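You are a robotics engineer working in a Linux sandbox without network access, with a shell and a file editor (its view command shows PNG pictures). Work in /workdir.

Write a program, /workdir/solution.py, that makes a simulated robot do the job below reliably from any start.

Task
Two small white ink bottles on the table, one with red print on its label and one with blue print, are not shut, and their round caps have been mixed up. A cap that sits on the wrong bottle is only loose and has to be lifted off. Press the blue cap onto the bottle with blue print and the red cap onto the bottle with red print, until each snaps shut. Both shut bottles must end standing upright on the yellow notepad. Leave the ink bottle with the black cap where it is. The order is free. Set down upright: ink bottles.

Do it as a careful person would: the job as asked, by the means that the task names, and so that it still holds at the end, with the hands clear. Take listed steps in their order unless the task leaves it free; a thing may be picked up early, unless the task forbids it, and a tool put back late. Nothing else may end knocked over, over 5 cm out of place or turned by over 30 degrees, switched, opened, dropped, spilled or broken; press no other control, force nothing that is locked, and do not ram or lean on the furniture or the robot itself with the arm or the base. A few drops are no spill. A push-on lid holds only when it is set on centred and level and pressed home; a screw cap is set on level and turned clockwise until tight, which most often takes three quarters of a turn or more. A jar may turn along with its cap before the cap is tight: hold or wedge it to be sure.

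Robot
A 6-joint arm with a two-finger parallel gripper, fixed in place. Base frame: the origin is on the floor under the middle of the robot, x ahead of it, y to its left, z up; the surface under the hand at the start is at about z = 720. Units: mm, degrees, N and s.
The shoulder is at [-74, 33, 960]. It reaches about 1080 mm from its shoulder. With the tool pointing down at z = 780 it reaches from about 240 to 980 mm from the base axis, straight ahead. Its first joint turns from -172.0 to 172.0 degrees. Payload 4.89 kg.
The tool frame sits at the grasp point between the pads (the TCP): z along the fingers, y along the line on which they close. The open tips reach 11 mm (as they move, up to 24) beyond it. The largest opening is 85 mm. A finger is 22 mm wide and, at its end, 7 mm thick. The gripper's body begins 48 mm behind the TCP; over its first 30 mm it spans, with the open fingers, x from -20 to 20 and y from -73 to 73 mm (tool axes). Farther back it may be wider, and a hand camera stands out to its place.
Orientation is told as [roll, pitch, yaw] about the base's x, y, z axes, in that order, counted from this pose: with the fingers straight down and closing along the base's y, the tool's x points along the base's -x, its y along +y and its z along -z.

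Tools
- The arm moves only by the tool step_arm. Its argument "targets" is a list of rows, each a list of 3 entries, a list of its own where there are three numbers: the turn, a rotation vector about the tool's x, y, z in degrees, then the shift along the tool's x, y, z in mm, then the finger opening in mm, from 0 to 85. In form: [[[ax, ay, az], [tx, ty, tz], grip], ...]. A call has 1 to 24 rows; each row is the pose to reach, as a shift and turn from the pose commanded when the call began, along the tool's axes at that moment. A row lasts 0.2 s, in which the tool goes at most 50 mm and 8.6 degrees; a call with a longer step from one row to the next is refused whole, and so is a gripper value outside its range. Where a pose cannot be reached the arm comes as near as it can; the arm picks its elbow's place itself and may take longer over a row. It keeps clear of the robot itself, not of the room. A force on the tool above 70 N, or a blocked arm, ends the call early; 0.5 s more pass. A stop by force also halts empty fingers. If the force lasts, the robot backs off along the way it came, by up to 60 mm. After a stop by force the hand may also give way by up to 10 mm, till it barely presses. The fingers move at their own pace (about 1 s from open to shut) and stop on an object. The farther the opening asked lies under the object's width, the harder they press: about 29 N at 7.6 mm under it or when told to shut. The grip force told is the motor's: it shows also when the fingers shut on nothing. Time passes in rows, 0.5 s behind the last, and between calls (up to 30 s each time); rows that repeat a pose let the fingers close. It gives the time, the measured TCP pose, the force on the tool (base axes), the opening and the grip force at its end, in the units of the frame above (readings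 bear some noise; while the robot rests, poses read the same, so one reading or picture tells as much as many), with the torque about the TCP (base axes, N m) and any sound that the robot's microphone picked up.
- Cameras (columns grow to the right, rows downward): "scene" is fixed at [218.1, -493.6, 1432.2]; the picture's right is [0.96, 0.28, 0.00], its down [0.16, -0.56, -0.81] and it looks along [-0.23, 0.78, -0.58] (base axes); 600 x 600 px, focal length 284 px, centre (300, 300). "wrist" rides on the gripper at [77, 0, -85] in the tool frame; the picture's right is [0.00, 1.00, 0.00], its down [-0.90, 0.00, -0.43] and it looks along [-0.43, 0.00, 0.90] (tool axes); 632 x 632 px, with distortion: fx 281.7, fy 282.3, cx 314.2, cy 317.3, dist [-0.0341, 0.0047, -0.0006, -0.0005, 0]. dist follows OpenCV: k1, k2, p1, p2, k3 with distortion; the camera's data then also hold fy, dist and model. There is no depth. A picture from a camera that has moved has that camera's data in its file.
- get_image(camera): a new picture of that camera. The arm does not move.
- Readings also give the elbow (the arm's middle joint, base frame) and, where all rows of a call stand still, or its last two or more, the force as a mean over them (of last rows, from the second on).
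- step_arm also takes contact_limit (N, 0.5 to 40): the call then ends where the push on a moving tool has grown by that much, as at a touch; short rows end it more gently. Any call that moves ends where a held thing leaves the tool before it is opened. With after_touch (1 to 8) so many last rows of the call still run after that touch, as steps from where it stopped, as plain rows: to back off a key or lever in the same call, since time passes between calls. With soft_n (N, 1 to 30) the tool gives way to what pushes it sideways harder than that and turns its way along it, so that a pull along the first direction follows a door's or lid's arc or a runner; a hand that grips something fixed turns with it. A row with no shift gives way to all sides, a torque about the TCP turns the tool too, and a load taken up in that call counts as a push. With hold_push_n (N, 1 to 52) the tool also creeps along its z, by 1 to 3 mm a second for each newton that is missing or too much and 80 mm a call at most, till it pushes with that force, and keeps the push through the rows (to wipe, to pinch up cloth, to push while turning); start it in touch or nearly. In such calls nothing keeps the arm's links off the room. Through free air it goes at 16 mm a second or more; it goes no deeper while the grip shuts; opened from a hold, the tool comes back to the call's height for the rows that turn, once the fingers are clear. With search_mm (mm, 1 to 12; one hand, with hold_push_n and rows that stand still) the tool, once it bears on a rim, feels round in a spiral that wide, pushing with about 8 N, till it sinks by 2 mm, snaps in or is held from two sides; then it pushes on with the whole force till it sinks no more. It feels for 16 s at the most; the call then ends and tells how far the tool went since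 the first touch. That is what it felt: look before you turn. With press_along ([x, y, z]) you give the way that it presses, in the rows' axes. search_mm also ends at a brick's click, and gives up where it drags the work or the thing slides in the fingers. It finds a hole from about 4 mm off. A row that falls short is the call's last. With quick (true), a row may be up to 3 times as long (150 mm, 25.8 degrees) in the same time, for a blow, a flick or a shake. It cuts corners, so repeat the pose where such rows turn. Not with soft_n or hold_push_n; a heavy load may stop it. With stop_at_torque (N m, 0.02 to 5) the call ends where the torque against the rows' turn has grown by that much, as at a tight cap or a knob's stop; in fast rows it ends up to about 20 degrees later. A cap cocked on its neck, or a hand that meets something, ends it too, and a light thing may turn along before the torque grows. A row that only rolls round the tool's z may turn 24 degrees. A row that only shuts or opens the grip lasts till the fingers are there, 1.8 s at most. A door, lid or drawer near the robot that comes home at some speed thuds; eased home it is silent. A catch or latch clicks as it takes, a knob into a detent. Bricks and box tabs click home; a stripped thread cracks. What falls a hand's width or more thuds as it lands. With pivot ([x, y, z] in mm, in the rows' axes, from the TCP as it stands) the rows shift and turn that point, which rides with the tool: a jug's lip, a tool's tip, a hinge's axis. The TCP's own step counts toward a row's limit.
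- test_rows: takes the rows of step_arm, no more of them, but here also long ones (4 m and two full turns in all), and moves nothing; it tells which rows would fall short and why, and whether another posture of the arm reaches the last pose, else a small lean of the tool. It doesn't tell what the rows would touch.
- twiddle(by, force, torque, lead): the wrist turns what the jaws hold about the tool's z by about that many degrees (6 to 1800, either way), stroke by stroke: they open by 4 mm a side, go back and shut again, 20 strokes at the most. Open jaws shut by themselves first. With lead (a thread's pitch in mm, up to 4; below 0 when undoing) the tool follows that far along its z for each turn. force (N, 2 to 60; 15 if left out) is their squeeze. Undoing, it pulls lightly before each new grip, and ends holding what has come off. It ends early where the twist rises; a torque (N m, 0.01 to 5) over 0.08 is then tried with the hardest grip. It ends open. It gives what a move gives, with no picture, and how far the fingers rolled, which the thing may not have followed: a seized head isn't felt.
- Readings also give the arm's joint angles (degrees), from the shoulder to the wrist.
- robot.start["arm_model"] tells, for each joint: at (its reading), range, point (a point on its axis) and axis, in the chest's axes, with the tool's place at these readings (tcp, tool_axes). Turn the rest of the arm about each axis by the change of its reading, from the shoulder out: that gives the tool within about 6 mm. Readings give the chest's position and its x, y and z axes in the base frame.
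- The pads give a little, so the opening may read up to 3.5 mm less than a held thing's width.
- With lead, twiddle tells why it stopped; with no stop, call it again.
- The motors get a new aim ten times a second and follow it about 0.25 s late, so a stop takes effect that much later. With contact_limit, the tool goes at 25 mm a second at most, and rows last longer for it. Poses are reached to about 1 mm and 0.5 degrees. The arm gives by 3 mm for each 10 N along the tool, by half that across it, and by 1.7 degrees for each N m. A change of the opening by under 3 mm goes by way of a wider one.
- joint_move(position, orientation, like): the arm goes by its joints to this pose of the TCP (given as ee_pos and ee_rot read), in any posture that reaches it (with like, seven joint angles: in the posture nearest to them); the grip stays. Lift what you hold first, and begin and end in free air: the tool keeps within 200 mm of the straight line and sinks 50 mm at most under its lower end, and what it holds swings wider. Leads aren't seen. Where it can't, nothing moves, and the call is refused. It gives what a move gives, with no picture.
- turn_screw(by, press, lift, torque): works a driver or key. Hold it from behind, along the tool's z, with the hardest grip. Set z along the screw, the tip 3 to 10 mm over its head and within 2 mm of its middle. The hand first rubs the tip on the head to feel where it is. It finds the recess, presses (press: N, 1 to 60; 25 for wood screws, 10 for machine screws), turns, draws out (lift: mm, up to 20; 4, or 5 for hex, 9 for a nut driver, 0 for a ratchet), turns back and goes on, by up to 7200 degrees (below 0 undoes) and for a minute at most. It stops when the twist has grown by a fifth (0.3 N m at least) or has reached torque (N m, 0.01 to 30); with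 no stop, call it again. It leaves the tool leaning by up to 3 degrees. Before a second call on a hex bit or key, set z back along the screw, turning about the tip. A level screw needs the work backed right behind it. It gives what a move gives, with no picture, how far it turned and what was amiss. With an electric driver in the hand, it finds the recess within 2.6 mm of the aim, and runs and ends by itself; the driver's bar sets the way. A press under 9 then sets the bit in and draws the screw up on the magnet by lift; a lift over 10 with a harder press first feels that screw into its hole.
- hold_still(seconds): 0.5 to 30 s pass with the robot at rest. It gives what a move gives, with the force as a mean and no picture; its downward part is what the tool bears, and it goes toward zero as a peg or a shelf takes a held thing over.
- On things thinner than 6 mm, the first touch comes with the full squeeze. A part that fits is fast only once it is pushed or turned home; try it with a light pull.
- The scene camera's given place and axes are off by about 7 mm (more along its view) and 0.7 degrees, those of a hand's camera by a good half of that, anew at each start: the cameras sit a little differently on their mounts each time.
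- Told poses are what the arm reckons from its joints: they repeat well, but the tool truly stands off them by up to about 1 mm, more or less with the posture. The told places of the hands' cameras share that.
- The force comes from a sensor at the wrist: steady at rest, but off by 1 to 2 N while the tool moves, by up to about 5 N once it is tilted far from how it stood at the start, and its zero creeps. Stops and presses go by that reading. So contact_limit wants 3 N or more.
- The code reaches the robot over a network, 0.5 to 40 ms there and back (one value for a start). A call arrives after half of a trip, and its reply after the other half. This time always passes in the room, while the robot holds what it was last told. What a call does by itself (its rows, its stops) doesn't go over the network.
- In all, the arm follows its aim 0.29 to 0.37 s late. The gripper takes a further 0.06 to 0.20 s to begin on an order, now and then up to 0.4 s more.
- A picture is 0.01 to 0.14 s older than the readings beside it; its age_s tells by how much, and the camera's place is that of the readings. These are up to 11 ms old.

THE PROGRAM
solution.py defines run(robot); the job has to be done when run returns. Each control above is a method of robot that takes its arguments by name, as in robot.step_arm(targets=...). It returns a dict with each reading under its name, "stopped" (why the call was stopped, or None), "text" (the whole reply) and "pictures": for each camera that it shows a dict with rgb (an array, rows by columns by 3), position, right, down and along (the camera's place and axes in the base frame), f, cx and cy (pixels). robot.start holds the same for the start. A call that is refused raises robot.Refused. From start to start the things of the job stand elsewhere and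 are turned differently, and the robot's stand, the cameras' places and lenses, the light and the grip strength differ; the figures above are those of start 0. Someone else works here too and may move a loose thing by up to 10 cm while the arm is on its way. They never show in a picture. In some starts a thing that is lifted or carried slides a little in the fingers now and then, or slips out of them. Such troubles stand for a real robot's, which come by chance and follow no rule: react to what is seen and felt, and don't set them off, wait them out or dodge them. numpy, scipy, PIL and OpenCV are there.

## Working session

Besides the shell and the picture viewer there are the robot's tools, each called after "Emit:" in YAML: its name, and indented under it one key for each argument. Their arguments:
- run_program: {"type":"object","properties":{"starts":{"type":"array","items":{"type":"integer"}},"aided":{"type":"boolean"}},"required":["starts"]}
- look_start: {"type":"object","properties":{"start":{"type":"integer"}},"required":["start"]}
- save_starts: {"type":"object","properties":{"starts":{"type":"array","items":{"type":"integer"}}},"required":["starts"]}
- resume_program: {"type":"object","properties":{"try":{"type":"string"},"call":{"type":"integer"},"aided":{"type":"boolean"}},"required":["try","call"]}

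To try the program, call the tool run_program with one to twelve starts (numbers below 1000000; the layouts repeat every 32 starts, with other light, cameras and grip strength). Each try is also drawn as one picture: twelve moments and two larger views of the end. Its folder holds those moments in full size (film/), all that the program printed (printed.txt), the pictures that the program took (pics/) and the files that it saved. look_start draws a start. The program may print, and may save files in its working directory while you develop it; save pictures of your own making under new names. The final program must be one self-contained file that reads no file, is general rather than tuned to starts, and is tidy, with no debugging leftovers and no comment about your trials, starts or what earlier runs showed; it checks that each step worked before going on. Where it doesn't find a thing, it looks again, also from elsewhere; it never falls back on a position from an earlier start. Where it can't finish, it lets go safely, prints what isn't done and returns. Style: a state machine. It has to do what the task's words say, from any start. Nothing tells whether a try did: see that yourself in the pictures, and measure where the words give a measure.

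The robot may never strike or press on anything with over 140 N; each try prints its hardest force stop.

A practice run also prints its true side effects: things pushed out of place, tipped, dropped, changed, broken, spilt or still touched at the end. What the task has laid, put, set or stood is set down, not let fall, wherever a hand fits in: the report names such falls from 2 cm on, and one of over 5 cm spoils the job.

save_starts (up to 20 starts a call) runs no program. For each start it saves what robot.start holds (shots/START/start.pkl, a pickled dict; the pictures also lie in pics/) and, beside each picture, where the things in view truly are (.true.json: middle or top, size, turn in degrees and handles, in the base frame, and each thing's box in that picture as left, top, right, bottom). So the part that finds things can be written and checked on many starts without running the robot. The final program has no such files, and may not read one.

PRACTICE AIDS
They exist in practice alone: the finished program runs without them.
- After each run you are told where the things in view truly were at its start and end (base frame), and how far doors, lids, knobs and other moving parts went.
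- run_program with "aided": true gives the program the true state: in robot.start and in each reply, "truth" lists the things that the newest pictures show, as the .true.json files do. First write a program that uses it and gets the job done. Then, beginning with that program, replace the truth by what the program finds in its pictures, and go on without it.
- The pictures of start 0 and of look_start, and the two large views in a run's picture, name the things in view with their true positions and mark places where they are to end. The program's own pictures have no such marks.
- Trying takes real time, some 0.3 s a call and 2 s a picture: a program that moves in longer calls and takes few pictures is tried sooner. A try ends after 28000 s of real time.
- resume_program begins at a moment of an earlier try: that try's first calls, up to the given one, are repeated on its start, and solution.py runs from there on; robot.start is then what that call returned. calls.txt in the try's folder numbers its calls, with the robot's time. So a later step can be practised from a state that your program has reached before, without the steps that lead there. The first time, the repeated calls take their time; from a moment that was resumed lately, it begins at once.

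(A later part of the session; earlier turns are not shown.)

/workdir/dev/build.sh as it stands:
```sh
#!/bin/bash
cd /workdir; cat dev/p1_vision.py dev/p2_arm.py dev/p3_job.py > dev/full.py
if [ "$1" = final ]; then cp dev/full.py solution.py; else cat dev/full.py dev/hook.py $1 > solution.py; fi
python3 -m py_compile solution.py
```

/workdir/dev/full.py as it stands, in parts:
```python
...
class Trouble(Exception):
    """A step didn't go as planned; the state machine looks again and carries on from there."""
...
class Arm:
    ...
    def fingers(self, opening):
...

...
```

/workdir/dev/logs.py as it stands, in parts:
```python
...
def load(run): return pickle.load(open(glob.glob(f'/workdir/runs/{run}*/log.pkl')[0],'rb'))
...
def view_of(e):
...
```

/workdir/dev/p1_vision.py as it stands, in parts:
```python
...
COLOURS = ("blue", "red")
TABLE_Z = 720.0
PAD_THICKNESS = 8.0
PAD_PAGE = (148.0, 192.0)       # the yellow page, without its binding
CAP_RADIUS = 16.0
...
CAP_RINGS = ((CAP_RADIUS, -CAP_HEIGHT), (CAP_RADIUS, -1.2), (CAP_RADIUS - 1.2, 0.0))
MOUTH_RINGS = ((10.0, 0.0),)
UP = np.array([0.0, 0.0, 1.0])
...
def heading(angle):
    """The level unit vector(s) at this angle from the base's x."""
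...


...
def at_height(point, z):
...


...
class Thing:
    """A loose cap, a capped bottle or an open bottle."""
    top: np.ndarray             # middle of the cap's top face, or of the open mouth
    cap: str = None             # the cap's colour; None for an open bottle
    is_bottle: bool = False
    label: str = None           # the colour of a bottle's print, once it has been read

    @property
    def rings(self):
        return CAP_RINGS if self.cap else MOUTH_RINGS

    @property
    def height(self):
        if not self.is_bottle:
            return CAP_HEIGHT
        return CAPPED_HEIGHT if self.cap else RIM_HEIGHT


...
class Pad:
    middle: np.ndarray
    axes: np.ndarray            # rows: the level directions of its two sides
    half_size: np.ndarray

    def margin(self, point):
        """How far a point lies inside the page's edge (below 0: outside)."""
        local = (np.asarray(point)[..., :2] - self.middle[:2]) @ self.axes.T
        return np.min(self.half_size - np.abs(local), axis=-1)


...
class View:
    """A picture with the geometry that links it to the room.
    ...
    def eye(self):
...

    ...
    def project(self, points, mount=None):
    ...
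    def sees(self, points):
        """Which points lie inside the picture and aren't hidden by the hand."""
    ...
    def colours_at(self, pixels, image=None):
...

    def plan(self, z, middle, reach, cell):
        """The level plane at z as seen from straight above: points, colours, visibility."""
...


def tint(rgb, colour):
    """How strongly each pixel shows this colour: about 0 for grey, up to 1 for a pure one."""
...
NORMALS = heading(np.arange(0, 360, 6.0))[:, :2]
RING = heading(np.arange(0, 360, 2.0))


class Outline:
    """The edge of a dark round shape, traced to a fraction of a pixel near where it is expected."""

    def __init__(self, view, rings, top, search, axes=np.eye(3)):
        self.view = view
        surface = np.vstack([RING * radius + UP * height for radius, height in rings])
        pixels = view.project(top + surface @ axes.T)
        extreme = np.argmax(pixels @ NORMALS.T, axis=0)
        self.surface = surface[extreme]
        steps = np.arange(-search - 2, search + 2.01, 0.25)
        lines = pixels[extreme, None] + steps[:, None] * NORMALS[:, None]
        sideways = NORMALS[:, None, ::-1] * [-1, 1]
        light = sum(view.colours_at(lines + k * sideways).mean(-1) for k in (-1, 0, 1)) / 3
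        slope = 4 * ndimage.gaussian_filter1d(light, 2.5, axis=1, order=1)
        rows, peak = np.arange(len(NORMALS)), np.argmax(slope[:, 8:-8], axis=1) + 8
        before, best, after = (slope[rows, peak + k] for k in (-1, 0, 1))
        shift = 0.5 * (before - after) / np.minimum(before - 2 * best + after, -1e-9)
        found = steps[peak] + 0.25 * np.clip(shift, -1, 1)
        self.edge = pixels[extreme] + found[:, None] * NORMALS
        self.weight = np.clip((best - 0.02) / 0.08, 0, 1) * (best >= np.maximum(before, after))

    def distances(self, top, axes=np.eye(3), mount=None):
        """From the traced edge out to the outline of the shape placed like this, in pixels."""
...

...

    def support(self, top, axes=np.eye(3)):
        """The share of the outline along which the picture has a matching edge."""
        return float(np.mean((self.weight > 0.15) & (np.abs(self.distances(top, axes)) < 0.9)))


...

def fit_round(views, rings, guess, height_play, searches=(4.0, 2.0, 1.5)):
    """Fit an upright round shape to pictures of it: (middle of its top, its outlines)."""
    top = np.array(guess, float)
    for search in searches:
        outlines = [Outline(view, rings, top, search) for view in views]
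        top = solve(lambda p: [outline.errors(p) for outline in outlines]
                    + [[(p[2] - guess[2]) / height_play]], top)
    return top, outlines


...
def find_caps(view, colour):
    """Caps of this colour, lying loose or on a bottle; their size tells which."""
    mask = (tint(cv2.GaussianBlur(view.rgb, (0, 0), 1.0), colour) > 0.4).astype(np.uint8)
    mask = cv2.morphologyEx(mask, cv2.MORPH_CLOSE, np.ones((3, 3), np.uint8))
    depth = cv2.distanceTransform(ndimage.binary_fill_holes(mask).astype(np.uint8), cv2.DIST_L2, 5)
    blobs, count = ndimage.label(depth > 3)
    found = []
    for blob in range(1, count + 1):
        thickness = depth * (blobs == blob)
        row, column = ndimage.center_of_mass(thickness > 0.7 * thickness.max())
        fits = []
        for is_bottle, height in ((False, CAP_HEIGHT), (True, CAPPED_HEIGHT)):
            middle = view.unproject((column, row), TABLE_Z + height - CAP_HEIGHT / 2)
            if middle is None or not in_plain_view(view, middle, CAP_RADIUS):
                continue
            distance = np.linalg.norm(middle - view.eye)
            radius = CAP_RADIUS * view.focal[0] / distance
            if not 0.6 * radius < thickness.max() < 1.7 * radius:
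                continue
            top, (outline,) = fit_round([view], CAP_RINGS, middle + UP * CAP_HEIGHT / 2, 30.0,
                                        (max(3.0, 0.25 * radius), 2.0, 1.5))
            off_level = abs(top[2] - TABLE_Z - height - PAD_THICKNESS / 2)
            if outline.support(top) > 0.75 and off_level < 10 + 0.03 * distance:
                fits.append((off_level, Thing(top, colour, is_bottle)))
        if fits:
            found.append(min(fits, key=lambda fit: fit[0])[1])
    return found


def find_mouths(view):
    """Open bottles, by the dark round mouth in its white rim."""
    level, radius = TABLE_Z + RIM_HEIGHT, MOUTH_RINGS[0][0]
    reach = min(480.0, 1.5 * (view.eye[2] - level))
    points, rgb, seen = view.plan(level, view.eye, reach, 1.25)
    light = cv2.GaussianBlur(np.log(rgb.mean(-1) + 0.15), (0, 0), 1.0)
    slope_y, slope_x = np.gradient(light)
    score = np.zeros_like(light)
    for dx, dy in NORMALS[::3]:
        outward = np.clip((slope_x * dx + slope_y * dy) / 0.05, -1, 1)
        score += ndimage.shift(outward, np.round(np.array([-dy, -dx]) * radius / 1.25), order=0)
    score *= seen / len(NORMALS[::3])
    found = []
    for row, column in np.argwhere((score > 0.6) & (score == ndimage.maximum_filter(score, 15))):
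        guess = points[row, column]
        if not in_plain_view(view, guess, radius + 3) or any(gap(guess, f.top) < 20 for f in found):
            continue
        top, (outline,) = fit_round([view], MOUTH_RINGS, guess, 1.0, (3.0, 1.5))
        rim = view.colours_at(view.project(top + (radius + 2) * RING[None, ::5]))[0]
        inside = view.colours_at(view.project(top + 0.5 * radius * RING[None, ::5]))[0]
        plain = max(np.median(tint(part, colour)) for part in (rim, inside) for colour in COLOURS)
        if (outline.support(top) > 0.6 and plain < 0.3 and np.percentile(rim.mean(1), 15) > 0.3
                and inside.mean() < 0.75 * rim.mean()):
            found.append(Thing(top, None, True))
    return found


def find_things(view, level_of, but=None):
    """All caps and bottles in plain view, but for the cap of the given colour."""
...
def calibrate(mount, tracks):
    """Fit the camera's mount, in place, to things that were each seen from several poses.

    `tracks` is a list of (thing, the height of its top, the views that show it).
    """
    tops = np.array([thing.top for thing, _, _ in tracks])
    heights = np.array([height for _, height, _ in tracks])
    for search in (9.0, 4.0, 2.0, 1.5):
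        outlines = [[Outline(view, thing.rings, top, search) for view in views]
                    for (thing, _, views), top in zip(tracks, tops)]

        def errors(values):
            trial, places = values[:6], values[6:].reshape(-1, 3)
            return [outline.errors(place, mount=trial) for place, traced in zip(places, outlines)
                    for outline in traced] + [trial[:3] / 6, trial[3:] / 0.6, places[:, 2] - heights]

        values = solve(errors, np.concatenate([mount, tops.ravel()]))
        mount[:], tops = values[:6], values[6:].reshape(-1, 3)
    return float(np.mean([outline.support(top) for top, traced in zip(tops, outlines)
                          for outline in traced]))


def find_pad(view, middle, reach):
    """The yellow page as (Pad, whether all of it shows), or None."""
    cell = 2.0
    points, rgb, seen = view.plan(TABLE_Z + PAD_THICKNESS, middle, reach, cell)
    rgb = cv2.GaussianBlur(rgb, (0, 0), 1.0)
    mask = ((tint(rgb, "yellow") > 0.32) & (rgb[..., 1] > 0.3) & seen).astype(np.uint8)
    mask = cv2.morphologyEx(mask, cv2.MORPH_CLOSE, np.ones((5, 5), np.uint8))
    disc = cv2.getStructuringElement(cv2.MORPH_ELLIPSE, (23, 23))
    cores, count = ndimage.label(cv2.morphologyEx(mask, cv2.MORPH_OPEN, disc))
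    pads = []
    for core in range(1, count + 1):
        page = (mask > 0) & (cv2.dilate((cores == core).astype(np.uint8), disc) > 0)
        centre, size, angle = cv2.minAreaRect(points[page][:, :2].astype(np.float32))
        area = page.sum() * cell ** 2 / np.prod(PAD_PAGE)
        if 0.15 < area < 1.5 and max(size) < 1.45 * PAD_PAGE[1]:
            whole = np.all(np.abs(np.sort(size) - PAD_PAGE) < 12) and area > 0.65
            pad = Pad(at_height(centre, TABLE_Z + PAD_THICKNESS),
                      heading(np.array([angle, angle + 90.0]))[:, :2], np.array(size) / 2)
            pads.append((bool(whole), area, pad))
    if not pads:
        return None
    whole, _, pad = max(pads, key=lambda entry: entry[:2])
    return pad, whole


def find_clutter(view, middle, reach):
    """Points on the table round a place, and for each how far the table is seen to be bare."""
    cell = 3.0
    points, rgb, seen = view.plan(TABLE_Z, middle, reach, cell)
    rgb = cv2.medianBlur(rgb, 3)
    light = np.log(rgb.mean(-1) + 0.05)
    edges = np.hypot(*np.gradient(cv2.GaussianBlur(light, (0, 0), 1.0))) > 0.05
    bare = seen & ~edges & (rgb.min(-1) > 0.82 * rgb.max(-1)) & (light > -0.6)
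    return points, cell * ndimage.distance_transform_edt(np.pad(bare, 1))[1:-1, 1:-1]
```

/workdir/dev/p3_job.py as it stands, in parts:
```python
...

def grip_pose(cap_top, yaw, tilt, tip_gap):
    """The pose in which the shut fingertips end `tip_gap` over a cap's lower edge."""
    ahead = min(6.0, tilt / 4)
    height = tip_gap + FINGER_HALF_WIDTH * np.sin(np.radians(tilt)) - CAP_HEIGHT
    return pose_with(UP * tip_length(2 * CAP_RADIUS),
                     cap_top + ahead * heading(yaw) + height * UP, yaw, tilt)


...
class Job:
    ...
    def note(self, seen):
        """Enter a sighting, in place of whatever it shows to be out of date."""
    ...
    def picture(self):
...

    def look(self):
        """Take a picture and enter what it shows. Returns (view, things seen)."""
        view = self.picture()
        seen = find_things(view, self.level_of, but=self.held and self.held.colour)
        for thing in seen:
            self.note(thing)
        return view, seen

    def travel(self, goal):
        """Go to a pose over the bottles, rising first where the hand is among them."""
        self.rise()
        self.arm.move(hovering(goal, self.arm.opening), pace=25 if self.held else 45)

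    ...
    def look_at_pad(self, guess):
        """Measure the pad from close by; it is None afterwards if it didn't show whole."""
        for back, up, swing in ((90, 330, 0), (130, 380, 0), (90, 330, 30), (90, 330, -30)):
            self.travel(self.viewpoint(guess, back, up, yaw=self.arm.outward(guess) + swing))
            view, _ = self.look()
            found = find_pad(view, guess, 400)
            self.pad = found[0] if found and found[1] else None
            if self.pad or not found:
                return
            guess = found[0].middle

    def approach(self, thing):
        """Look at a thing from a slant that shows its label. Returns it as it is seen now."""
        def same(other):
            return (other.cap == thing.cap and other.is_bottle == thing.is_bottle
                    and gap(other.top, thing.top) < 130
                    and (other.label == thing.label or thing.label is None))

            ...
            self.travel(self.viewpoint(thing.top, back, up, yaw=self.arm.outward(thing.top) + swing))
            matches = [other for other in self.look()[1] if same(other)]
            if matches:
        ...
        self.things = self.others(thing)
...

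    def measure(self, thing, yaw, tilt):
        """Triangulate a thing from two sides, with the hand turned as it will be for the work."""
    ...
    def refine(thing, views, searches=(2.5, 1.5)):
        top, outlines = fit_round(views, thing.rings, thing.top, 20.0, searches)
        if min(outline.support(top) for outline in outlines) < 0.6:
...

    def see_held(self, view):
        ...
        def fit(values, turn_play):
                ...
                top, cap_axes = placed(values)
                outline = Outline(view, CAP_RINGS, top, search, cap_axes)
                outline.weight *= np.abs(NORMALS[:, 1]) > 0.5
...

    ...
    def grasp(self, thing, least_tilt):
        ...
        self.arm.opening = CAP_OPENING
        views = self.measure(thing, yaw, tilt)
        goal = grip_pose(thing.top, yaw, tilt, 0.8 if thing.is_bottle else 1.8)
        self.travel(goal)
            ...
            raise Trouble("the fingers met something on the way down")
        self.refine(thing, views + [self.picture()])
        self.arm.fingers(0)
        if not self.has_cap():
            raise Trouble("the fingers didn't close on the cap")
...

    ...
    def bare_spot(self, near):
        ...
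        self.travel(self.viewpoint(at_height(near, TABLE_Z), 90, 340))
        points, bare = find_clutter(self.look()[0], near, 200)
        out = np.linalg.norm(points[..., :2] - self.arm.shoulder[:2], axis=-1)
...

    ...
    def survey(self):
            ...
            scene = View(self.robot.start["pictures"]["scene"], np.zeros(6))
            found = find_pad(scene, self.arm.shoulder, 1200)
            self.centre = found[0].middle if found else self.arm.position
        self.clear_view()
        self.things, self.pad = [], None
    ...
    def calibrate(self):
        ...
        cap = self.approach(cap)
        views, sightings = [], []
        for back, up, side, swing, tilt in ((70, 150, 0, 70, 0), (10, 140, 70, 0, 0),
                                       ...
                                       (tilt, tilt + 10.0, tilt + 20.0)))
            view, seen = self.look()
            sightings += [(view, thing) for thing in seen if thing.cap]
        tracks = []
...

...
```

View /tmp/a.png

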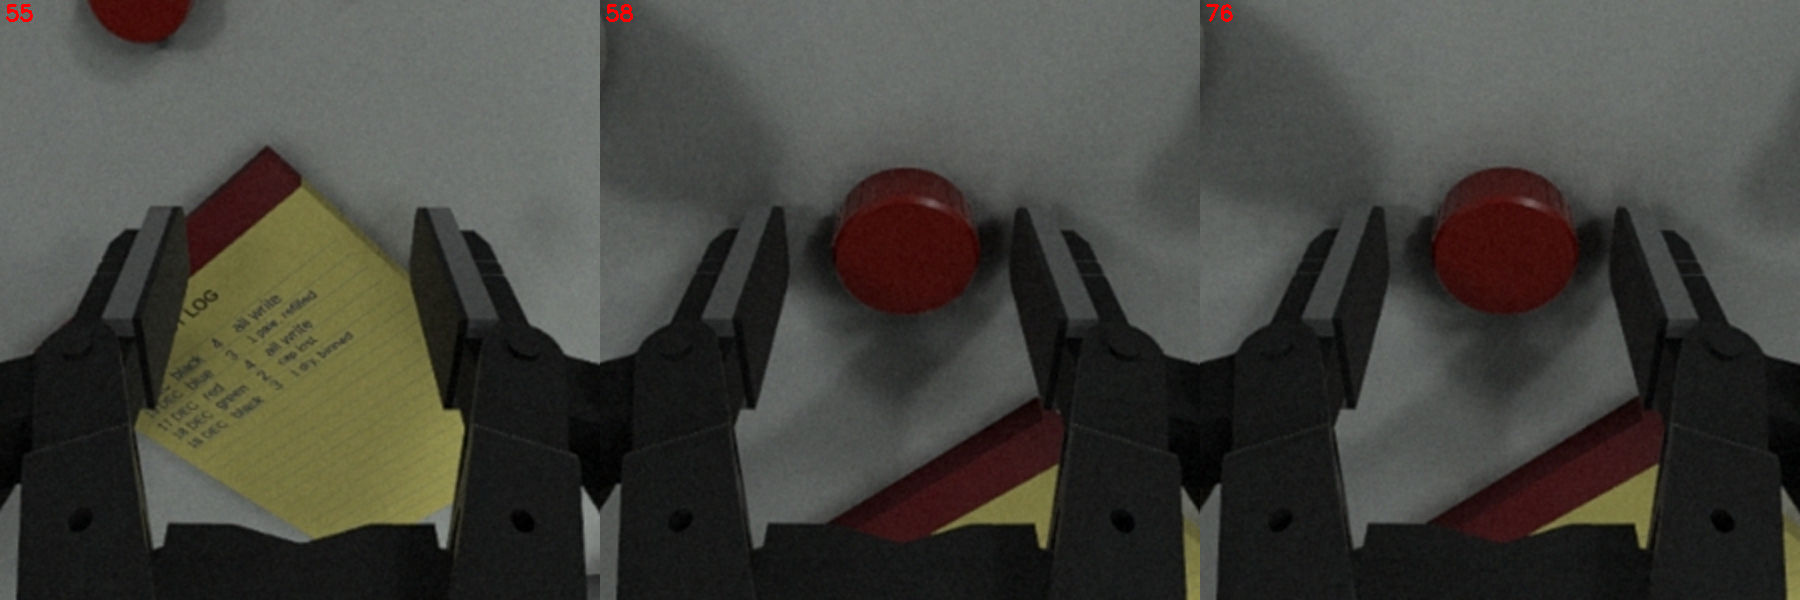

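```bash
cd /workdir && python3 - <<'E'
p=open('dev/p1_vision.py').read()
p=p.replace('''    @property
    def rings(self):
        return CAP_RINGS if self.cap else MOUTH_RINGS

''','')
p=p.replace('''RING = heading(np.arange(0, 360, 2.0))
''','''RING = heading(np.arange(0, 360, 2.0))
# Mixes of red, green and blue in which a cap is darker than the table, even than its shadows.
MIXES = {"red": (-0.3, 0.6, 0.4), "blue": (0.4, 0.6, -0.3)}
''')
p=p.replace('''    """The edge of a dark round shape, traced to a fraction of a pixel near where it is expected."""

    def __init__(self, view, rings, top, search, axes=np.eye(3)):
        self.view = view
''','''    """The edge of a cap (or, with no cap, of an open mouth), traced near where it is expected."""

    def __init__(self, view, cap, top, search, axes=np.eye(3)):
        self.view = view
        rings, mix = CAP_RINGS if cap else MOUTH_RINGS, MIXES.get(cap, (0.33, 0.34, 0.33))
''')
p=p.replace("view.colours_at(lines + k * sideways).mean(-1) for","view.colours_at(lines + k * sideways) @ mix for")
p=p.replace("def fit_round(views, rings, guess,","def fit_round(views, cap, guess,").replace('''"""Fit an upright round shape to pictures of it''','''"""Fit an upright cap or mouth to pictures of it''')
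p=p.replace("Outline(view, rings, top, search) for view in views]","Outline(view, cap, top, search) for view in views]")
p=p.replace("fit_round([view], CAP_RINGS, middle","fit_round([view], colour, middle").replace("fit_round([view], MOUTH_RINGS,","fit_round([view], None,")
p=p.replace("Outline(view, thing.rings, top","Outline(view, thing.cap, top")
open('dev/p1_vision.py','w').write(p)
j=open('dev/p3_job.py').read()
j=j.replace("fit_round(views, thing.rings,","fit_round(views, thing.cap,").replace("Outline(view, CAP_RINGS, top","Outline(view, self.held.colour, top")
open('dev/p3_job.py','w').write(j)
E
dev/build.sh; cat > dev/t_mix.py <<'E'
from logs import *
import full
mixes={'grey':{},'m0':{"red": (0, 0.6, 0.4), "blue": (0.4, 0.6, 0)},'m3':{"red": (-0.3, 0.6, 0.4), "blue": (0.4, 0.6, -0.3)},'m6':{"red": (-0.6, 0.7, 0.5), "blue": (0.5, 0.7, -0.6)}}
for run in sys.argv[1:]:
    L=load(run)[:50]; res={k:[] for k in mixes}
    for e in L:
        if not e['mount'].any() or e['held']: continue
        v=view_of(e)
        for t in e['truth'] or []:
            if t['name']!='refill pot cap': continue
            top=np.array(t['centre'])+6.5*UP
            top[2]=min((733.4,778.5,786.5),key=lambda z:abs(z-top[2]))
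            if np.linalg.norm(top-v.eye)>210 or not v.sees(top+16*RING[::15]).all(): continue
            c=v.colours_at(v.project(top[None,None]))[0,0]
            col=[k for k in COLOURS if tint(c,k)>.3]
            if not col: continue
            for k,m in mixes.items():
                full.MIXES=m
                p,(o,)=fit_round([v],col[0],top,30.,(6.,3.,1.5,1.5))
                d=o.distances(p); w=o.weight>.15
                res[k].append((col[0]=='red',p[2]-top[2],o.support(p),np.sqrt(np.mean(np.minimum(d[w]**2,1)))))
    for k,r in res.items():
        r=np.array(r)
        print(run,k,' | '.join('%s n%d dz %.2f+-%.2f sup %.2f min %.2f rms %.2f'%(c,len(q),q[:,1].mean(),q[:,1].std(),q[:,2].mean(),q[:,2].min(),q[:,3].mean()) for c,q in (('red',r[r[:,0]==1]),('blue',r[r[:,0]==0]))))
E
cd dev; python3 t_mix.py 008 009_start1 009_start2 009_start5 009_start9
```

```text
008 grey red n7 dz -0.44+-0.35 sup 0.91 min 0.80 rms 0.22 | blue n11 dz -0.22+-0.59 sup 0.99 min 0.92 rms 0.16
008 m0 red n7 dz -0.52+-0.43 sup 0.92 min 0.83 rms 0.22 | blue n11 dz -0.28+-0.59 sup 0.99 min 0.93 rms 0.16
008 m3 red n7 dz -0.63+-0.49 sup 0.92 min 0.83 rms 0.24 | blue n11 dz -0.36+-0.59 sup 0.99 min 0.93 rms 0.16
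008 m6 red n7 dz -0.74+-0.57 sup 0.94 min 0.90 rms 0.24 | blue n11 dz -0.45+-0.60 sup 0.99 min 0.97 rms 0.16
009_start1 grey red n6 dz -0.20+-0.40 sup 0.89 min 0.70 rms 0.29 | blue n6 dz -0.13+-0.40 sup 0.97 min 0.92 rms 0.21
009_start1 m0 red n6 dz -0.37+-0.49 sup 0.93 min 0.83 rms 0.27 | blue n6 dz -0.21+-0.41 sup 0.98 min 0.93 rms 0.20
009_start1 m3 red n6 dz -0.52+-0.56 sup 0.94 min 0.87 rms 0.27 | blue n6 dz -0.29+-0.42 sup 0.98 min 0.93 rms 0.20
009_start1 m6 red n6 dz -0.69+-0.64 sup 0.95 min 0.90 rms 0.26 | blue n6 dz -0.40+-0.44 sup 0.98 min 0.93 rms 0.20
009_start2 grey red n7 dz -1.26+-0.70 sup 0.94 min 0.72 rms 0.24 | blue n6 dz -1.01+-0.27 sup 0.99 min 0.95 rms 0.20
009_start2 m0 red n7 dz -1.42+-0.76 sup 0.96 min 0.80 rms 0.24 | blue n6 dz -1.11+-0.28 sup 0.99 min 0.95 rms 0.20
009_start2 m3 red n7 dz -1.60+-0.84 sup 0.97 min 0.93 rms 0.24 | blue n6 dz -1.21+-0.30 sup 0.98 min 0.95 rms 0.20
009_start2 m6 red n7 dz -1.79+-0.92 sup 0.98 min 0.93 rms 0.23 | blue n6 dz -1.32+-0.31 sup 0.98 min 0.95 rms 0.20
009_start5 grey red n7 dz -0.59+-0.52 sup 0.95 min 0.82 rms 0.23 | blue n7 dz -0.17+-1.18 sup 0.93 min 0.55 rms 0.22
009_start5 m0 red n7 dz -0.67+-0.55 sup 0.94 min 0.77 rms 0.22 | blue n7 dz -0.35+-0.91 sup 0.93 min 0.57 rms 0.23
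009_start5 m3 red n7 dz -0.79+-0.61 sup 0.94 min 0.78 rms 0.22 | blue n7 dz -0.78+-0.35 sup 0.97 min 0.85 rms 0.20
009_start5 m6 red n7 dz -0.92+-0.67 sup 0.94 min 0.80 rms 0.21 | blue n7 dz -0.82+-0.35 sup 0.98 min 0.87 rms 0.20
009_start9 grey red n9 dz -0.31+-0.49 sup 0.89 min 0.67 rms 0.29 | blue n6 dz -0.12+-0.33 sup 0.98 min 0.92 rms 0.23
009_start9 m0 red n9 dz -0.46+-0.57 sup 0.93 min 0.80 rms 0.29 | blue n6 dz -0.19+-0.34 sup 0.98 min 0.95 rms 0.23
009_start9 m3 red n9 dz -0.60+-0.68 sup 0.94 min 0.88 rms 0.29 | blue n6 dz -0.28+-0.36 sup 0.99 min 0.97 rms 0.22
009_start9 m6 red n9 dz -0.75+-0.78 sup 0.94 min 0.88 rms 0.29 | blue n6 dz -0.37+-0.38 sup 0.99 min 0.97 rms 0.22
```

```bash
cd /workdir && python3 - <<'E'
p=open('dev/p1_vision.py').read()
p=p.replace("PAD_PAGE = (148.0, 192.0) ","PAD_PAGE = (147.0, 189.0) ")
old=p[p.index("def find_pad"):p.index("def find_clutter")]
p=p.replace(old,'''def find_pad(view, middle, reach):
    """What shows of the yellow page, or None."""
    cell = 2.0
    points, rgb, seen = view.plan(TABLE_Z + PAD_THICKNESS, middle, reach, cell)
    rgb = cv2.GaussianBlur(rgb, (0, 0), 1.0)
    mask = ((tint(rgb, "yellow") > 0.32) & (rgb[..., 1] > 0.3) & seen).astype(np.uint8)
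    for operation in (cv2.MORPH_CLOSE, cv2.MORPH_OPEN):
        mask = cv2.morphologyEx(mask, operation, np.ones((5, 5), np.uint8))
    labels, count = ndimage.label(mask)
    thickness = cell * cv2.distanceTransform(mask, cv2.DIST_L2, 5)
    parts = [points[labels == label][:, :2].astype(np.float32) for label in range(1, count + 1)]
    pads = []
    for label, page in enumerate(parts, 1):
        if thickness[labels == label].max() < 22:
            continue
        for part in parts[:label - 1] + parts[label:]:
            joined = np.vstack([page, part])
            if np.all(np.sort(cv2.minAreaRect(joined)[1]) < np.add(PAD_PAGE, 6)):
                page = joined
        centre, size, angle = cv2.minAreaRect(page)
        area = len(page) * cell ** 2 / np.prod(PAD_PAGE)
        if 0.15 < area < 1.5 and max(size) < 1.45 * PAD_PAGE[1]:
            whole = np.all(np.abs(np.sort(size) - PAD_PAGE) < 10) and area > 0.5
            pads.append(Pad(at_height(centre, TABLE_Z + PAD_THICKNESS), np.array(size) / 2,
                            heading(np.array([angle, angle + 90.0]))[:, :2], bool(whole), area))
    return max(pads, key=lambda pad: (pad.whole, pad.share), default=None)


''')
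p=p.replace('''    axes: np.ndarray            # rows: the level directions of its two sides
    half_size: np.ndarray
''','''    half_size: np.ndarray
    axes: np.ndarray            # rows: the level directions of its two sides
    whole: bool                 # whether all four of its edges showed
    share: float                # how much of its area showed
''')
open('dev/p1_vision.py','w').write(p)

j=open('dev/p3_job.py').read()
old=j[j.index("    def look(self):"):j.index("    def travel(self")]
j=j.replace(old,'''    def look(self):
        """Take a picture and enter what it shows."""
        view = self.picture()
        pad = find_pad(view, view.eye, 2.2 * (view.eye[2] - TABLE_Z))
        if pad and pad.whole:
            self.pad = pad
        things = find_things(view, self.level_of, but=self.held and self.held.colour)
        for thing in things:
            self.note(thing)
        return Sight(view, things, pad)

''')
j=j.replace('''def grip_pose(''','''Sight = namedtuple("Sight", "view things pad")


def grip_pose(''')
old=j[j.index("            view, _ = self.look()\n            found = find_pad(view, guess, 400)"):j.index("    def approach(")]
j=j.replace(old,'''            pad = self.look().pad
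            if pad is None:
                break
            if pad.whole:
                return
            guess = pad.middle
        self.pad = None

''')
j=j.replace("for other in self.look()[1] if","for other in self.look().things if").replace("find_clutter(self.look()[0],","find_clutter(self.look().view,")
j=j.replace('''            found = find_pad(scene, self.arm.shoulder, 1200)
            self.centre = found[0].middle if found else self.arm.position
''','''            pad = find_pad(scene, self.arm.shoulder, 1200)
            self.centre = pad.middle if pad else self.arm.position
''')
j=j.replace('''            view, _ = self.look()
            found = self.pad is None and find_pad(view, view.eye, 700)
            if found and found[1]:
                self.pad = found[0]
            elif found and count > 1:
                self.look_at_pad(found[0].middle)
''','''            pad = self.look().pad
            if self.pad is None and pad and count > 1:
                self.look_at_pad(pad.middle)
''')
j=j.replace('''        views, sightings = [], []''','''        sightings = []''').replace('''            view, seen = self.look()
            sightings += [(view, thing) for thing in seen if thing.cap]''','''            sight = self.look()
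            sightings += [(sight.view, thing) for thing in sight.things if thing.cap]''')
j=j.replace('''        self.refine(thing, views + [self.picture()])
        self.arm.fingers(0)
''','''        if Outline(self.picture(), thing.cap, thing.top, 3.0).support(thing.top, play=2.5) < 0.5:
            raise Trouble("the cap isn't between the fingers")
        self.arm.fingers(0)
''').replace("        views = self.measure(thing, yaw, tilt)\n        goal = grip_pose","        self.measure(thing, yaw, tilt)\n        goal = grip_pose")
open('dev/p3_job.py','w').write(j)
p=open('dev/p1_vision.py').read()
p=p.replace("def support(self, top, axes=np.eye(3)):","def support(self, top, axes=np.eye(3), play=0.9):").replace("np.abs(self.distances(top, axes)) < 0.9)","np.abs(self.distances(top, axes)) < play)")
open('dev/p1_vision.py','w').write(p)
E
dev/build.sh; cat > dev/t_pad.py <<'E'
from logs import *
import time
for s in range(16):
    r=pickle.load(open(f'/workdir/shots/{s}/start.pkl','rb'))
    p=find_pad(View(r['pictures']['scene'],np.zeros(6)),np.array([60,0,960.]),1200)
    print(s,p and (p.middle[:2].round(),p.whole),end=' ')
print()
for run in sys.argv[1:]:
    out=[];t=time.time()
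    for e in load(run)[:62]:
        v=view_of(e); p=find_pad(v,v.eye,2.2*(v.eye[2]-TABLE_Z))
        tr=[x for x in e['truth'] if x['name']=='test log pad']
        if p and p.whole: out.append('%d:%s'%(e['n'],(p.middle[:2]).round().astype(int)))
        elif p: out.append('%d:part'%e['n'])
    print(run,time.time()-t,' '.join(out))
E
cd dev; python3 t_pad.py 008 009_start1 009_start2 009_start5 009_start9
```

```text
0 (array([185., 779.]), True) 1 (array([114., 864.]), True) 2 (array([825., 511.]), False) 3 (array([ 76., 801.]), False) 4 (array([100., 771.]), False) 5 (array([317., 897.]), False) 6 (array([374., 867.]), True) 7 (array([274., 835.]), True) 8 (array([210., 876.]), True) 9 (array([ 367., 1011.]), True) 10 (array([ 79., 777.]), True) 11 (array([776., 405.]), True) 12 (array([627., 561.]), True) 13 (array([114., 799.]), True) 14 (array([380., 789.]), True) 15 (array([835., 422.]), False) 
008 5.95263934135437 2:[193 790] 4:[193 795] 6:part 8:part 12:part 16:part 20:part 22:[191 790] 24:part 50:[191 791] 52:part 54:part 62:part 64:[191 791] 66:part 68:[191 793] 90:[190 795] 92:[191 791] 104:part 109:[190 795] 111:[191 793] 113:[190 794] 115:[190 795] 117:part 119:[191 793] 121:part 123:part 125:[189 794] 127:[190 794] 129:[191 794] 135:part 139:[191 793] 141:[190 794] 143:[190 795] 145:part 147:[191 793] 149:part 151:part 153:[189 795] 155:[190 794] 157:[191 794]
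009_start1 5.740123987197876 2:[112 855] 4:[110 858] 10:part 22:[110 856] 51:part 74:[109 861] 76:[110 855] 88:part 93:[109 861] 107:part 112:[109 859] 114:[109 860] 116:[109 861] 118:[109 861] 120:[109 861] 122:[108 861] 124:part 126:[109 859] 128:[109 860] 130:[109 860] 132:[109 861] 134:[109 861] 136:[109 859] 138:part 140:[109 860] 142:[109 861] 144:[109 861] 146:[109 861] 150:part 152:[108 860] 154:[109 861]
009_start2 5.733700752258301 2:[816 525] 4:[815 525] 6:[815 522] 8:[815 524] 10:part 16:[815 522] 20:part 22:[818 521] 24:[816 517] 36:part 49:[816 517] 51:[816 517] 55:part 74:[819 522] 76:[818 521] 78:part 88:[818 521] 93:[819 522] 95:[816 517] 112:[818 520] 114:[818 521] 116:[819 521] 118:[819 521] 120:part 122:part 124:[817 519] 126:[818 520] 128:[819 522] 130:[819 521] 132:part 134:part 136:[818 520] 140:[817 517] 142:[820 521] 144:[819 521] 146:part 148:part 152:[818 522] 154:[819 522]
009_start5 5.852082014083862 2:part 4:[329 944] 6:[327 948] 8:[329 945] 10:part 12:part 14:[329 941] 16:[328 944] 18:part 20:[327 943] 22:[327 940] 24:[329 939] 26:[329 939] 28:part 31:part 36:[327 940] 38:part 40:[327 940] 47:[328 938] 49:[329 938] 51:part 53:[328 941] 75:[328 941] 77:[327 940] 79:[327 940] 81:part 84:part 87:part 95:[328 941] 97:[329 939] 99:[329 939] 101:[327 939] 112:[328 940] 117:[328 939] 119:[328 940] 121:[328 941] 123:[328 941] 125:[328 940] 127:[328 941] 129:part 131:[328 939] 133:[328 941] 135:[328 941] 137:[328 940] 139:[328 941] 143:[330 938] 145:[328 940] 147:[328 941] 149:[328 940] 151:[327 941] 155:[326 940] 157:[327 941] 159:[328 941]
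009_start9 4.833647012710571 2:part 4:[365 964] 6:[363 961] 8:part 10:[363 960] 12:part 16:part 18:[363 961] 20:part 22:[365 962] 24:part 26:[364 965] 49:[364 965] 51:part 55:part 61:part 63:[366 967] 65:[364 966] 67:[364 965] 69:part 73:part 94:[367 968] 96:part 98:part 108:part 113:[367 968] 115:[364 965] 117:[364 967] 119:[363 964] 128:part 133:[366 968] 135:[366 969] 137:[367 968] 139:[367 968] 141:[367 969] 143:[365 968] 147:[366 967] 149:[366 968] 151:[366 968] 153:[367 967] 155:[366 967] 157:[366 967]
```

Emit:
run_program:
  starts: [3,4,6,7,8,10,11,12,13,14,15]
  aided: true

```text
start 3: the program ran to its end; ended at 184 s after 125 calls; force stops 0; side effects: none; picture: runs/010_start3/film.png
truly, at the start (base frame, mm): ink refill pot middle [96.0, 591.0, 748.0], turned -23.0 degrees; ink refill pot middle [200.0, 551.0, 748.0], turned 0.0 degrees; test log pad middle [73.0, 822.0, 724.0], turned -179.0 degrees; ruler middle [-190.0, 588.0, 721.0], turned 2.0 degrees; marker cap middle [-468.0, 578.0, 732.0], turned -92.0 degrees; marker cap middle [-468.0, 641.0, 732.0], turned 92.0 degrees; marker middle [-517.0, 608.0, 731.0], turned 88.0 degrees; marker middle [-523.0, 578.0, 731.0], turned -92.0 degrees; tray of untested markers middle [-520.0, 625.0, 727.0], turned 0.0 degrees; marker middle [-523.0, 641.0, 731.0], turned 92.0 degrees; paper strip middle [-176.0, 831.0, 724.0], its own corners [[-222.0, 682.0, 720.0], [-129.0, 683.0, 738.0], [-132.0, 980.0, 733.0], [-226.0, 979.0, 720.0]], 100% lying open
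truly, at the end (base frame, mm): ink refill pot middle [85.0, 855.0, 756.0], turned -31.0 degrees; ink refill pot middle [54.0, 786.0, 756.0], turned 14.0 degrees; test log pad middle [73.0, 822.0, 724.0], turned -179.0 degrees; refill pot cap middle [54.0, 786.0, 780.0], turned 19.0 degrees; refill pot cap middle [85.0, 855.0, 780.0], turned 13.0 degrees; marker cap middle [85.0, 996.0, 846.0], turned 46.0 degrees; marker cap middle [97.0, 1010.0, 848.0], turned 41.0 degrees; marker cap middle [80.0, 1015.0, 848.0], turned 21.0 degrees; marker cap middle [95.0, 1026.0, 848.0], turned -71.0 degrees; marker middle [70.0, 1004.0, 794.0], turned 46.0 degrees; marker middle [83.0, 1014.0, 794.0], turned 41.0 degrees; marker middle [68.0, 1021.0, 795.0], turned 21.0 degrees; pen cup middle [71.0, 1019.0, 773.0], turned 0.0 degrees; paper strip middle [-176.0, 831.0, 724.0], its own corners [[-222.0, 682.0, 720.0], [-129.0, 683.0, 738.0], [-132.0, 980.0, 733.0], [-226.0, 979.0, 720.0]], 100% lying open; ruler middle [-190.0, 588.0, 721.0], turned 2.0 degrees
................................................................................................................................................................................................................................................................................................................................................................................................................................................................................................................................................................................................................................................................................................................................................................................................................................................................................................................................................................................................................................................................................................................................................................................................................................................................................................................................................................................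...............................................................................................................................................................................................................................................................................................................................................................................................................................................................................................................................................................................................................................................................................................................................................................................................................................................................................................................................................................................................................................................
cpu 13 visits {'survey': 2, 'calibrate': 1, 'plan': 8, 'take_cap': 2, 'set_cap': 3, 'recover': 1, 'press_cap': 2, 'take_bottle': 2, 'carry_bottle': 2, 'verify': 1}

start 4: the program ran to its end; ended at 862 s after 500 calls; force stops 0; side effects: none; picture: runs/010_start4/film.png
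truly, at the start (base frame, mm): ink refill pot middle [50.0, 470.0, 748.0], turned 0.0 degrees; ink refill pot middle [200.0, 470.0, 748.0], turned 0.0 degrees; test log pad middle [102.0, 811.0, 724.0], turned -27.0 degrees; refill pot cap middle [200.0, 470.0, 772.0], turned 0.0 degrees; refill pot cap middle [410.0, 480.0, 772.0], turned 0.0 degrees; ink refill pot middle [410.0, 480.0, 748.0], turned 0.0 degrees; refill pot cap middle [300.0, 670.0, 727.0], turned 0.0 degrees
truly, at the end (base frame, mm): ink refill pot middle [101.0, 762.0, 756.0], turned -5.0 degrees; ink refill pot middle [199.0, 469.0, 748.0], turned -1.0 degrees; test log pad middle [102.0, 811.0, 724.0], turned -27.0 degrees; marker cap middle [-468.0, 578.0, 732.0], turned -92.0 degrees; marker cap middle [-468.0, 641.0, 732.0], turned 92.0 degrees; marker middle [-517.0, 608.0, 731.0], turned 88.0 degrees; marker middle [-523.0, 578.0, 731.0], turned -92.0 degrees; tray of untested markers middle [-520.0, 625.0, 727.0], turned 0.0 degrees; marker middle [-523.0, 641.0, 731.0], turned 92.0 degrees; ruler middle [-190.0, 588.0, 721.0], turned 2.0 degrees; marker cap middle [-572.0, 608.0, 732.0], turned 88.0 degrees; paper strip middle [-176.0, 831.0, 724.0], its own corners [[-222.0, 682.0, 720.0], [-129.0, 683.0, 738.0], [-132.0, 980.0, 733.0], [-226.0, 979.0, 720.0]], 100% lying open
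.........................................................................................................................................................................................................................................................................................................................................................................................................................................................................................................................................................................................................................................................................................................................................................................................................................................................................................................................................................................................................................................................................................................................................................................................................................................................................................................................................................................................................................................................................................................................................................................................................................................................................................................................................................................................................................................................................................................................................................................................................................................................................................................................................................................................................................................................................................................................................................................................................................................
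cpu 125 visits {'survey': 15, 'calibrate': 1, 'plan': 8, 'take_cap': 2, 'set_cap': 2, 'press_cap': 2, 'take_bottle': 4, 'carry_bottle': 4, 'recover': 15}

start 6: the program ran to its end; ended at 175 s after 119 calls; force stops 0; side effects: none; picture: runs/010_start6/film.png
truly, at the start (base frame, mm): ink refill pot middle [198.0, 834.0, 748.0], turned -90.0 degrees; ink refill pot middle [371.0, 650.0, 748.0], turned 0.0 degrees; test log pad middle [384.0, 903.0, 724.0], turned 58.0 degrees; ruler middle [-90.0, 638.0, 721.0], turned 2.0 degrees
truly, at the end (base frame, mm): ink refill pot middle [413.0, 836.0, 756.0], turned -103.0 degrees; ink refill pot middle [346.0, 878.0, 756.0], turned 7.0 degrees; test log pad middle [384.0, 903.0, 724.0], turned 58.0 degrees; refill pot cap middle [346.0, 878.0, 780.0], turned -1.0 degrees; refill pot cap middle [413.0, 836.0, 780.0], turned 18.0 degrees; marker cap middle [197.0, 1060.0, 848.0], turned 41.0 degrees; marker cap middle [185.0, 1046.0, 846.0], turned 46.0 degrees; marker cap middle [195.0, 1076.0, 848.0], turned -71.0 degrees; marker cap middle [180.0, 1065.0, 848.0], turned 21.0 degrees; marker middle [183.0, 1064.0, 794.0], turned 41.0 degrees; marker middle [170.0, 1054.0, 794.0], turned 46.0 degrees; marker middle [182.0, 1082.0, 795.0], turned -71.0 degrees; pen cup middle [171.0, 1069.0, 773.0], turned 0.0 degrees; refill pot cap middle [581.0, 660.0, 772.0], turned 0.0 degrees; ink refill pot middle [581.0, 660.0, 748.0], turned 0.0 degrees
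.............................................................................................................................................................................................................................................................................................................................................................................................................................................................................................................................................................................................................................................................................................................................................................................................................................................................................................................................................................................................................................................................................................................................................................................................................................................................................................................................................................................................................................................................................................................................................................................................................................................................................................................................................................................................................................................................................................................................................................................................................................................................................................................................................................................................................................................................................................................................................................................................................................................
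cpu 12 visits {'survey': 1, 'calibrate': 1, 'plan': 7, 'take_cap': 2, 'set_cap': 2, 'press_cap': 2, 'take_bottle': 2, 'carry_bottle': 2, 'verify': 1}

start 7: the program ran to its end; ended at 165 s after 118 calls; force stops 0; side effects: none; picture: runs/010_start7/film.png
truly, at the start (base frame, mm): ink refill pot middle [189.0, 621.0, 748.0], turned -114.0 degrees; ink refill pot middle [250.0, 543.0, 748.0], turned 0.0 degrees; test log pad middle [273.0, 845.0, 724.0], turned -64.0 degrees; refill pot cap middle [460.0, 553.0, 772.0], turned 0.0 degrees; ink refill pot middle [460.0, 553.0, 748.0], turned 0.0 degrees; refill pot cap middle [250.0, 543.0, 772.0], turned 0.0 degrees
truly, at the end (base frame, mm): ink refill pot middle [298.0, 831.0, 756.0], turned -118.0 degrees; ink refill pot middle [224.0, 838.0, 756.0], turned -22.0 degrees; test log pad middle [273.0, 845.0, 724.0], turned -64.0 degrees; refill pot cap middle [298.0, 831.0, 780.0], turned 3.0 degrees; refill pot cap middle [224.0, 838.0, 780.0], turned -18.0 degrees; marker cap middle [135.0, 996.0, 846.0], turned 46.0 degrees; marker cap middle [130.0, 1015.0, 848.0], turned 21.0 degrees; marker middle [120.0, 1004.0, 794.0], turned 46.0 degrees; pen cup middle [121.0, 1019.0, 773.0], turned 0.0 degrees; refill pot cap middle [460.0, 553.0, 772.0], turned 0.0 degrees; ink refill pot middle [460.0, 553.0, 748.0], turned 0.0 degrees
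.............................................................................................................................................................................................................................................................................................................................................................................................................................................................................................................................................................................................................................................................................................................................................................................................................................................................................................................................................................................................................................................................................................................................................................................................................................................................................................................................................................................................................................................................................................................................................................................................................................................................................................................................................................................................................................................................................................................................................................................................................................................................................................................................................................................................................................................................................................................................................................................................................................................
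cpu 11 visits {'survey': 1, 'calibrate': 1, 'plan': 7, 'take_cap': 2, 'set_cap': 2, 'press_cap': 2, 'take_bottle': 2, 'carry_bottle': 2, 'verify': 1}

start 8: the program ran to its end; ended at 195 s after 139 calls; force stops 0; side effects: none; picture: runs/010_start8/film.png
truly, at the start (base frame, mm): ink refill pot middle [218.0, 671.0, 748.0], turned 69.0 degrees; ink refill pot middle [300.0, 672.0, 748.0], turned 0.0 degrees; test log pad middle [211.0, 898.0, 724.0], turned -16.0 degrees; refill pot cap middle [300.0, 672.0, 772.0], turned 0.0 degrees
truly, at the end (base frame, mm): ink refill pot middle [235.0, 848.0, 756.0], turned 70.0 degrees; ink refill pot middle [160.0, 845.0, 756.0], turned -18.0 degrees; test log pad middle [211.0, 898.0, 724.0], turned -16.0 degrees; refill pot cap middle [235.0, 848.0, 780.0], turned 7.0 degrees; refill pot cap middle [160.0, 845.0, 780.0], turned -14.0 degrees; marker cap middle [185.0, 1096.0, 846.0], turned 46.0 degrees; marker cap middle [197.0, 1110.0, 848.0], turned 41.0 degrees; marker cap middle [180.0, 1115.0, 848.0], turned 21.0 degrees; marker cap middle [195.0, 1126.0, 848.0], turned -71.0 degrees; marker middle [170.0, 1104.0, 794.0], turned 46.0 degrees; marker middle [183.0, 1114.0, 794.0], turned 41.0 degrees; marker middle [168.0, 1121.0, 795.0], turned 21.0 degrees; pen cup middle [171.0, 1119.0, 773.0], turned 0.0 degrees; paper strip middle [-76.0, 931.0, 724.0], its own corners [[-122.0, 782.0, 720.0], [-29.0, 783.0, 738.0], [-32.0, 1080.0, 733.0], [-126.0, 1079.0, 720.0]], 100% lying open; refill pot cap middle [510.0, 682.0, 772.0], turned 0.0 degrees; ink refill pot middle [510.0, 682.0, 748.0], turned 0.0 degrees
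...............................................................................................................................................................................................................................................................................................................................................................................................................................................................................................................................................................................................................................................................................................................................................................................................................................................................................................................................................................................................................................................................................................................................................................................................................................................................................................................................................................................................................................................................................................................................................................................................................................................................................................................................................................................................................................................................................................................................................................................................................................................................................................................................................................................................................................................................................................................................................................................................................................
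cpu 15 visits {'survey': 2, 'calibrate': 1, 'plan': 8, 'take_cap': 2, 'set_cap': 2, 'press_cap': 2, 'take_bottle': 3, 'carry_bottle': 2, 'recover': 1, 'verify': 1}

start 10: the program ran to its end; ended at 181 s after 127 calls; force stops 0; side effects: none; picture: runs/010_start10/film.png
truly, at the start (base frame, mm): ink refill pot middle [113.0, 614.0, 748.0], turned 100.0 degrees; ink refill pot middle [200.0, 484.0, 748.0], turned 0.0 degrees; test log pad middle [94.0, 777.0, 724.0], turned -105.0 degrees; refill pot cap middle [410.0, 494.0, 772.0], turned 0.0 degrees; ink refill pot middle [410.0, 494.0, 748.0], turned 0.0 degrees; refill pot cap middle [200.0, 484.0, 772.0], turned 0.0 degrees
truly, at the end (base frame, mm): ink refill pot middle [115.0, 748.0, 756.0], turned 101.0 degrees; ink refill pot middle [50.0, 785.0, 756.0], turned 16.0 degrees; test log pad middle [94.0, 777.0, 724.0], turned -105.0 degrees; refill pot cap middle [115.0, 748.0, 780.0], turned 12.0 degrees; refill pot cap middle [50.0, 785.0, 780.0], turned 18.0 degrees; marker cap middle [85.0, 1046.0, 846.0], turned 46.0 degrees; marker cap middle [97.0, 1060.0, 848.0], turned 41.0 degrees; marker cap middle [80.0, 1065.0, 848.0], turned 21.0 degrees; marker cap middle [95.0, 1076.0, 848.0], turned -71.0 degrees; marker middle [70.0, 1054.0, 794.0], turned 46.0 degrees; marker middle [83.0, 1064.0, 794.0], turned 41.0 degrees; marker middle [68.0, 1071.0, 795.0], turned 21.0 degrees; pen cup middle [71.0, 1069.0, 773.0], turned 0.0 degrees; paper strip middle [-176.0, 881.0, 724.0], its own corners [[-222.0, 732.0, 720.0], [-129.0, 733.0, 738.0], [-132.0, 1030.0, 733.0], [-226.0, 1029.0, 720.0]], 100% lying open; ruler middle [-190.0, 638.0, 721.0], turned 2.0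 degrees
.............................................................................................................................................................................................................................................................................................................................................................................................................................................................................................................................................................................................................................................................................................................................................................................................................................................................................................................................................................................................................................................................................................................................................................................................................................................................................................................................................................................................................................................................................................................................................................................................................................................................................................................................................................................................................................................................................................................................................................................................................................................................................................................................................................................................................................................................................................................................................................................................................................................
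cpu 12 visits {'survey': 1, 'calibrate': 1, 'plan': 7, 'take_cap': 2, 'set_cap': 2, 'press_cap': 2, 'take_bottle': 2, 'carry_bottle': 2, 'verify': 1}

start 11: the program ran to its end; ended at 182 s after 121 calls; force stops 0; side effects: none; picture: runs/010_start11/film.png
truly, at the start (base frame, mm): ink refill pot middle [453.0, 495.0, 748.0], turned 42.0 degrees; ink refill pot middle [548.0, 194.0, 748.0], turned -45.0 degrees; test log pad middle [774.0, 397.0, 724.0], turned -154.0 degrees; refill pot cap middle [548.0, 194.0, 772.0], turned -45.0 degrees; refill pot cap middle [721.0, 226.0, 727.0], turned -45.0 degrees; refill pot cap middle [704.0, 53.0, 772.0], turned -45.0 degrees; ink refill pot middle [704.0, 53.0, 748.0], turned -45.0 degrees; ruler middle [317.0, 515.0, 721.0], turned -43.0 degrees
truly, at the end (base frame, mm): ink refill pot middle [767.0, 365.0, 756.0], turned 18.0 degrees; ink refill pot middle [757.0, 439.0, 756.0], turned -19.0 degrees; test log pad middle [774.0, 397.0, 724.0], turned -154.0 degrees; refill pot cap middle [767.0, 365.0, 780.0], turned -39.0 degrees; refill pot cap middle [757.0, 439.0, 780.0], turned -20.0 degrees; marker cap middle [800.0, 609.0, 846.0], turned 1.0 degrees; marker cap middle [810.0, 626.0, 848.0], turned -24.0 degrees; marker middle [794.0, 625.0, 794.0], turned 1.0 degrees; marker middle [805.0, 639.0, 795.0], turned -24.0 degrees; pen cup middle [805.0, 635.0, 773.0], turned -45.0 degrees; refill pot cap middle [704.0, 53.0, 772.0], turned -45.0 degrees; ink refill pot middle [704.0, 53.0, 748.0], turned -45.0 degrees
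.............................................................................................................................................................................................................................................................................................................................................................................................................................................................................................................................................................................................................................................................................................................................................................................................................................................................................................................................................................................................................................................................................................................................................................................................................................................................................................................................................................................................................................................................................................................................................................................................................................................................................................................................................................................................................................................................................................................................................................................................................................................................................................................................................................................................................................................................................................................................................................................................................................................
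cpu 12 visits {'survey': 1, 'calibrate': 1, 'plan': 7, 'take_cap': 2, 'set_cap': 2, 'press_cap': 2, 'take_bottle': 2, 'carry_bottle': 2, 'verify': 1}

start 12: the program ran to its end; ended at 206 s after 140 calls; force stops 0; side effects: none; picture: runs/010_start12/film.png
truly, at the start (base frame, mm): ink refill pot middle [436.0, 485.0, 748.0], turned 94.0 degrees; ink refill pot middle [513.0, 231.0, 748.0], turned -45.0 degrees; test log pad middle [631.0, 565.0, 724.0], turned -104.0 degrees; refill pot cap middle [669.0, 89.0, 772.0], turned -45.0 degrees; refill pot cap middle [513.0, 231.0, 772.0], turned -45.0 degrees; ink refill pot middle [669.0, 89.0, 748.0], turned -45.0 degrees; refill pot cap middle [686.0, 262.0, 727.0], turned -45.0 degrees
truly, at the end (base frame, mm): ink refill pot middle [659.0, 566.0, 756.0], turned 85.0 degrees; ink refill pot middle [584.0, 563.0, 756.0], turned -25.0 degrees; test log pad middle [631.0, 565.0, 724.0], turned -104.0 degrees; refill pot cap middle [584.0, 563.0, 780.0], turned -21.0 degrees; refill pot cap middle [659.0, 566.0, 780.0], turned -29.0 degrees; marker cap middle [764.0, 644.0, 846.0], turned 1.0 degrees; marker cap middle [782.0, 646.0, 848.0], turned -4.0 degrees; marker cap middle [774.0, 662.0, 848.0], turned -24.0 degrees; marker cap middle [793.0, 659.0, 848.0], turned -116.0 degrees; marker middle [759.0, 661.0, 794.0], turned 1.0 degrees; marker middle [775.0, 659.0, 794.0], turned -4.0 degrees; marker middle [770.0, 675.0, 795.0], turned -24.0 degrees; pen cup middle [770.0, 671.0, 773.0], turned -45.0 degrees; paper strip middle [463.0, 712.0, 724.0], its own corners [[325.0, 639.0, 720.0], [392.0, 574.0, 738.0], [600.0, 786.0, 733.0], [532.0, 852.0, 720.0]], 100%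 lying open; ruler middle [281.0, 550.0, 721.0], turned -43.0 degrees; edge clip middle [550.0, 915.0, 711.0], turned -45.0 degrees
............................................................................................................................................................................................................................................................................................................................................................................................................................................................................................................................................................................................................................................................................................................................................................................................................................................................................................................................................................................................................................................................................................................................................................................................................................................................................................................................................................................................................................................................................................................................................................................................................................................................................................................................................................................................................................................................................................................................................................................................................................................................................................................................................................................................................................................................................................................................................................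.................................................................................
cpu 12 visits {'survey': 1, 'calibrate': 1, 'plan': 7, 'take_cap': 2, 'set_cap': 2, 'press_cap': 2, 'take_bottle': 2, 'carry_bottle': 2, 'verify': 1}

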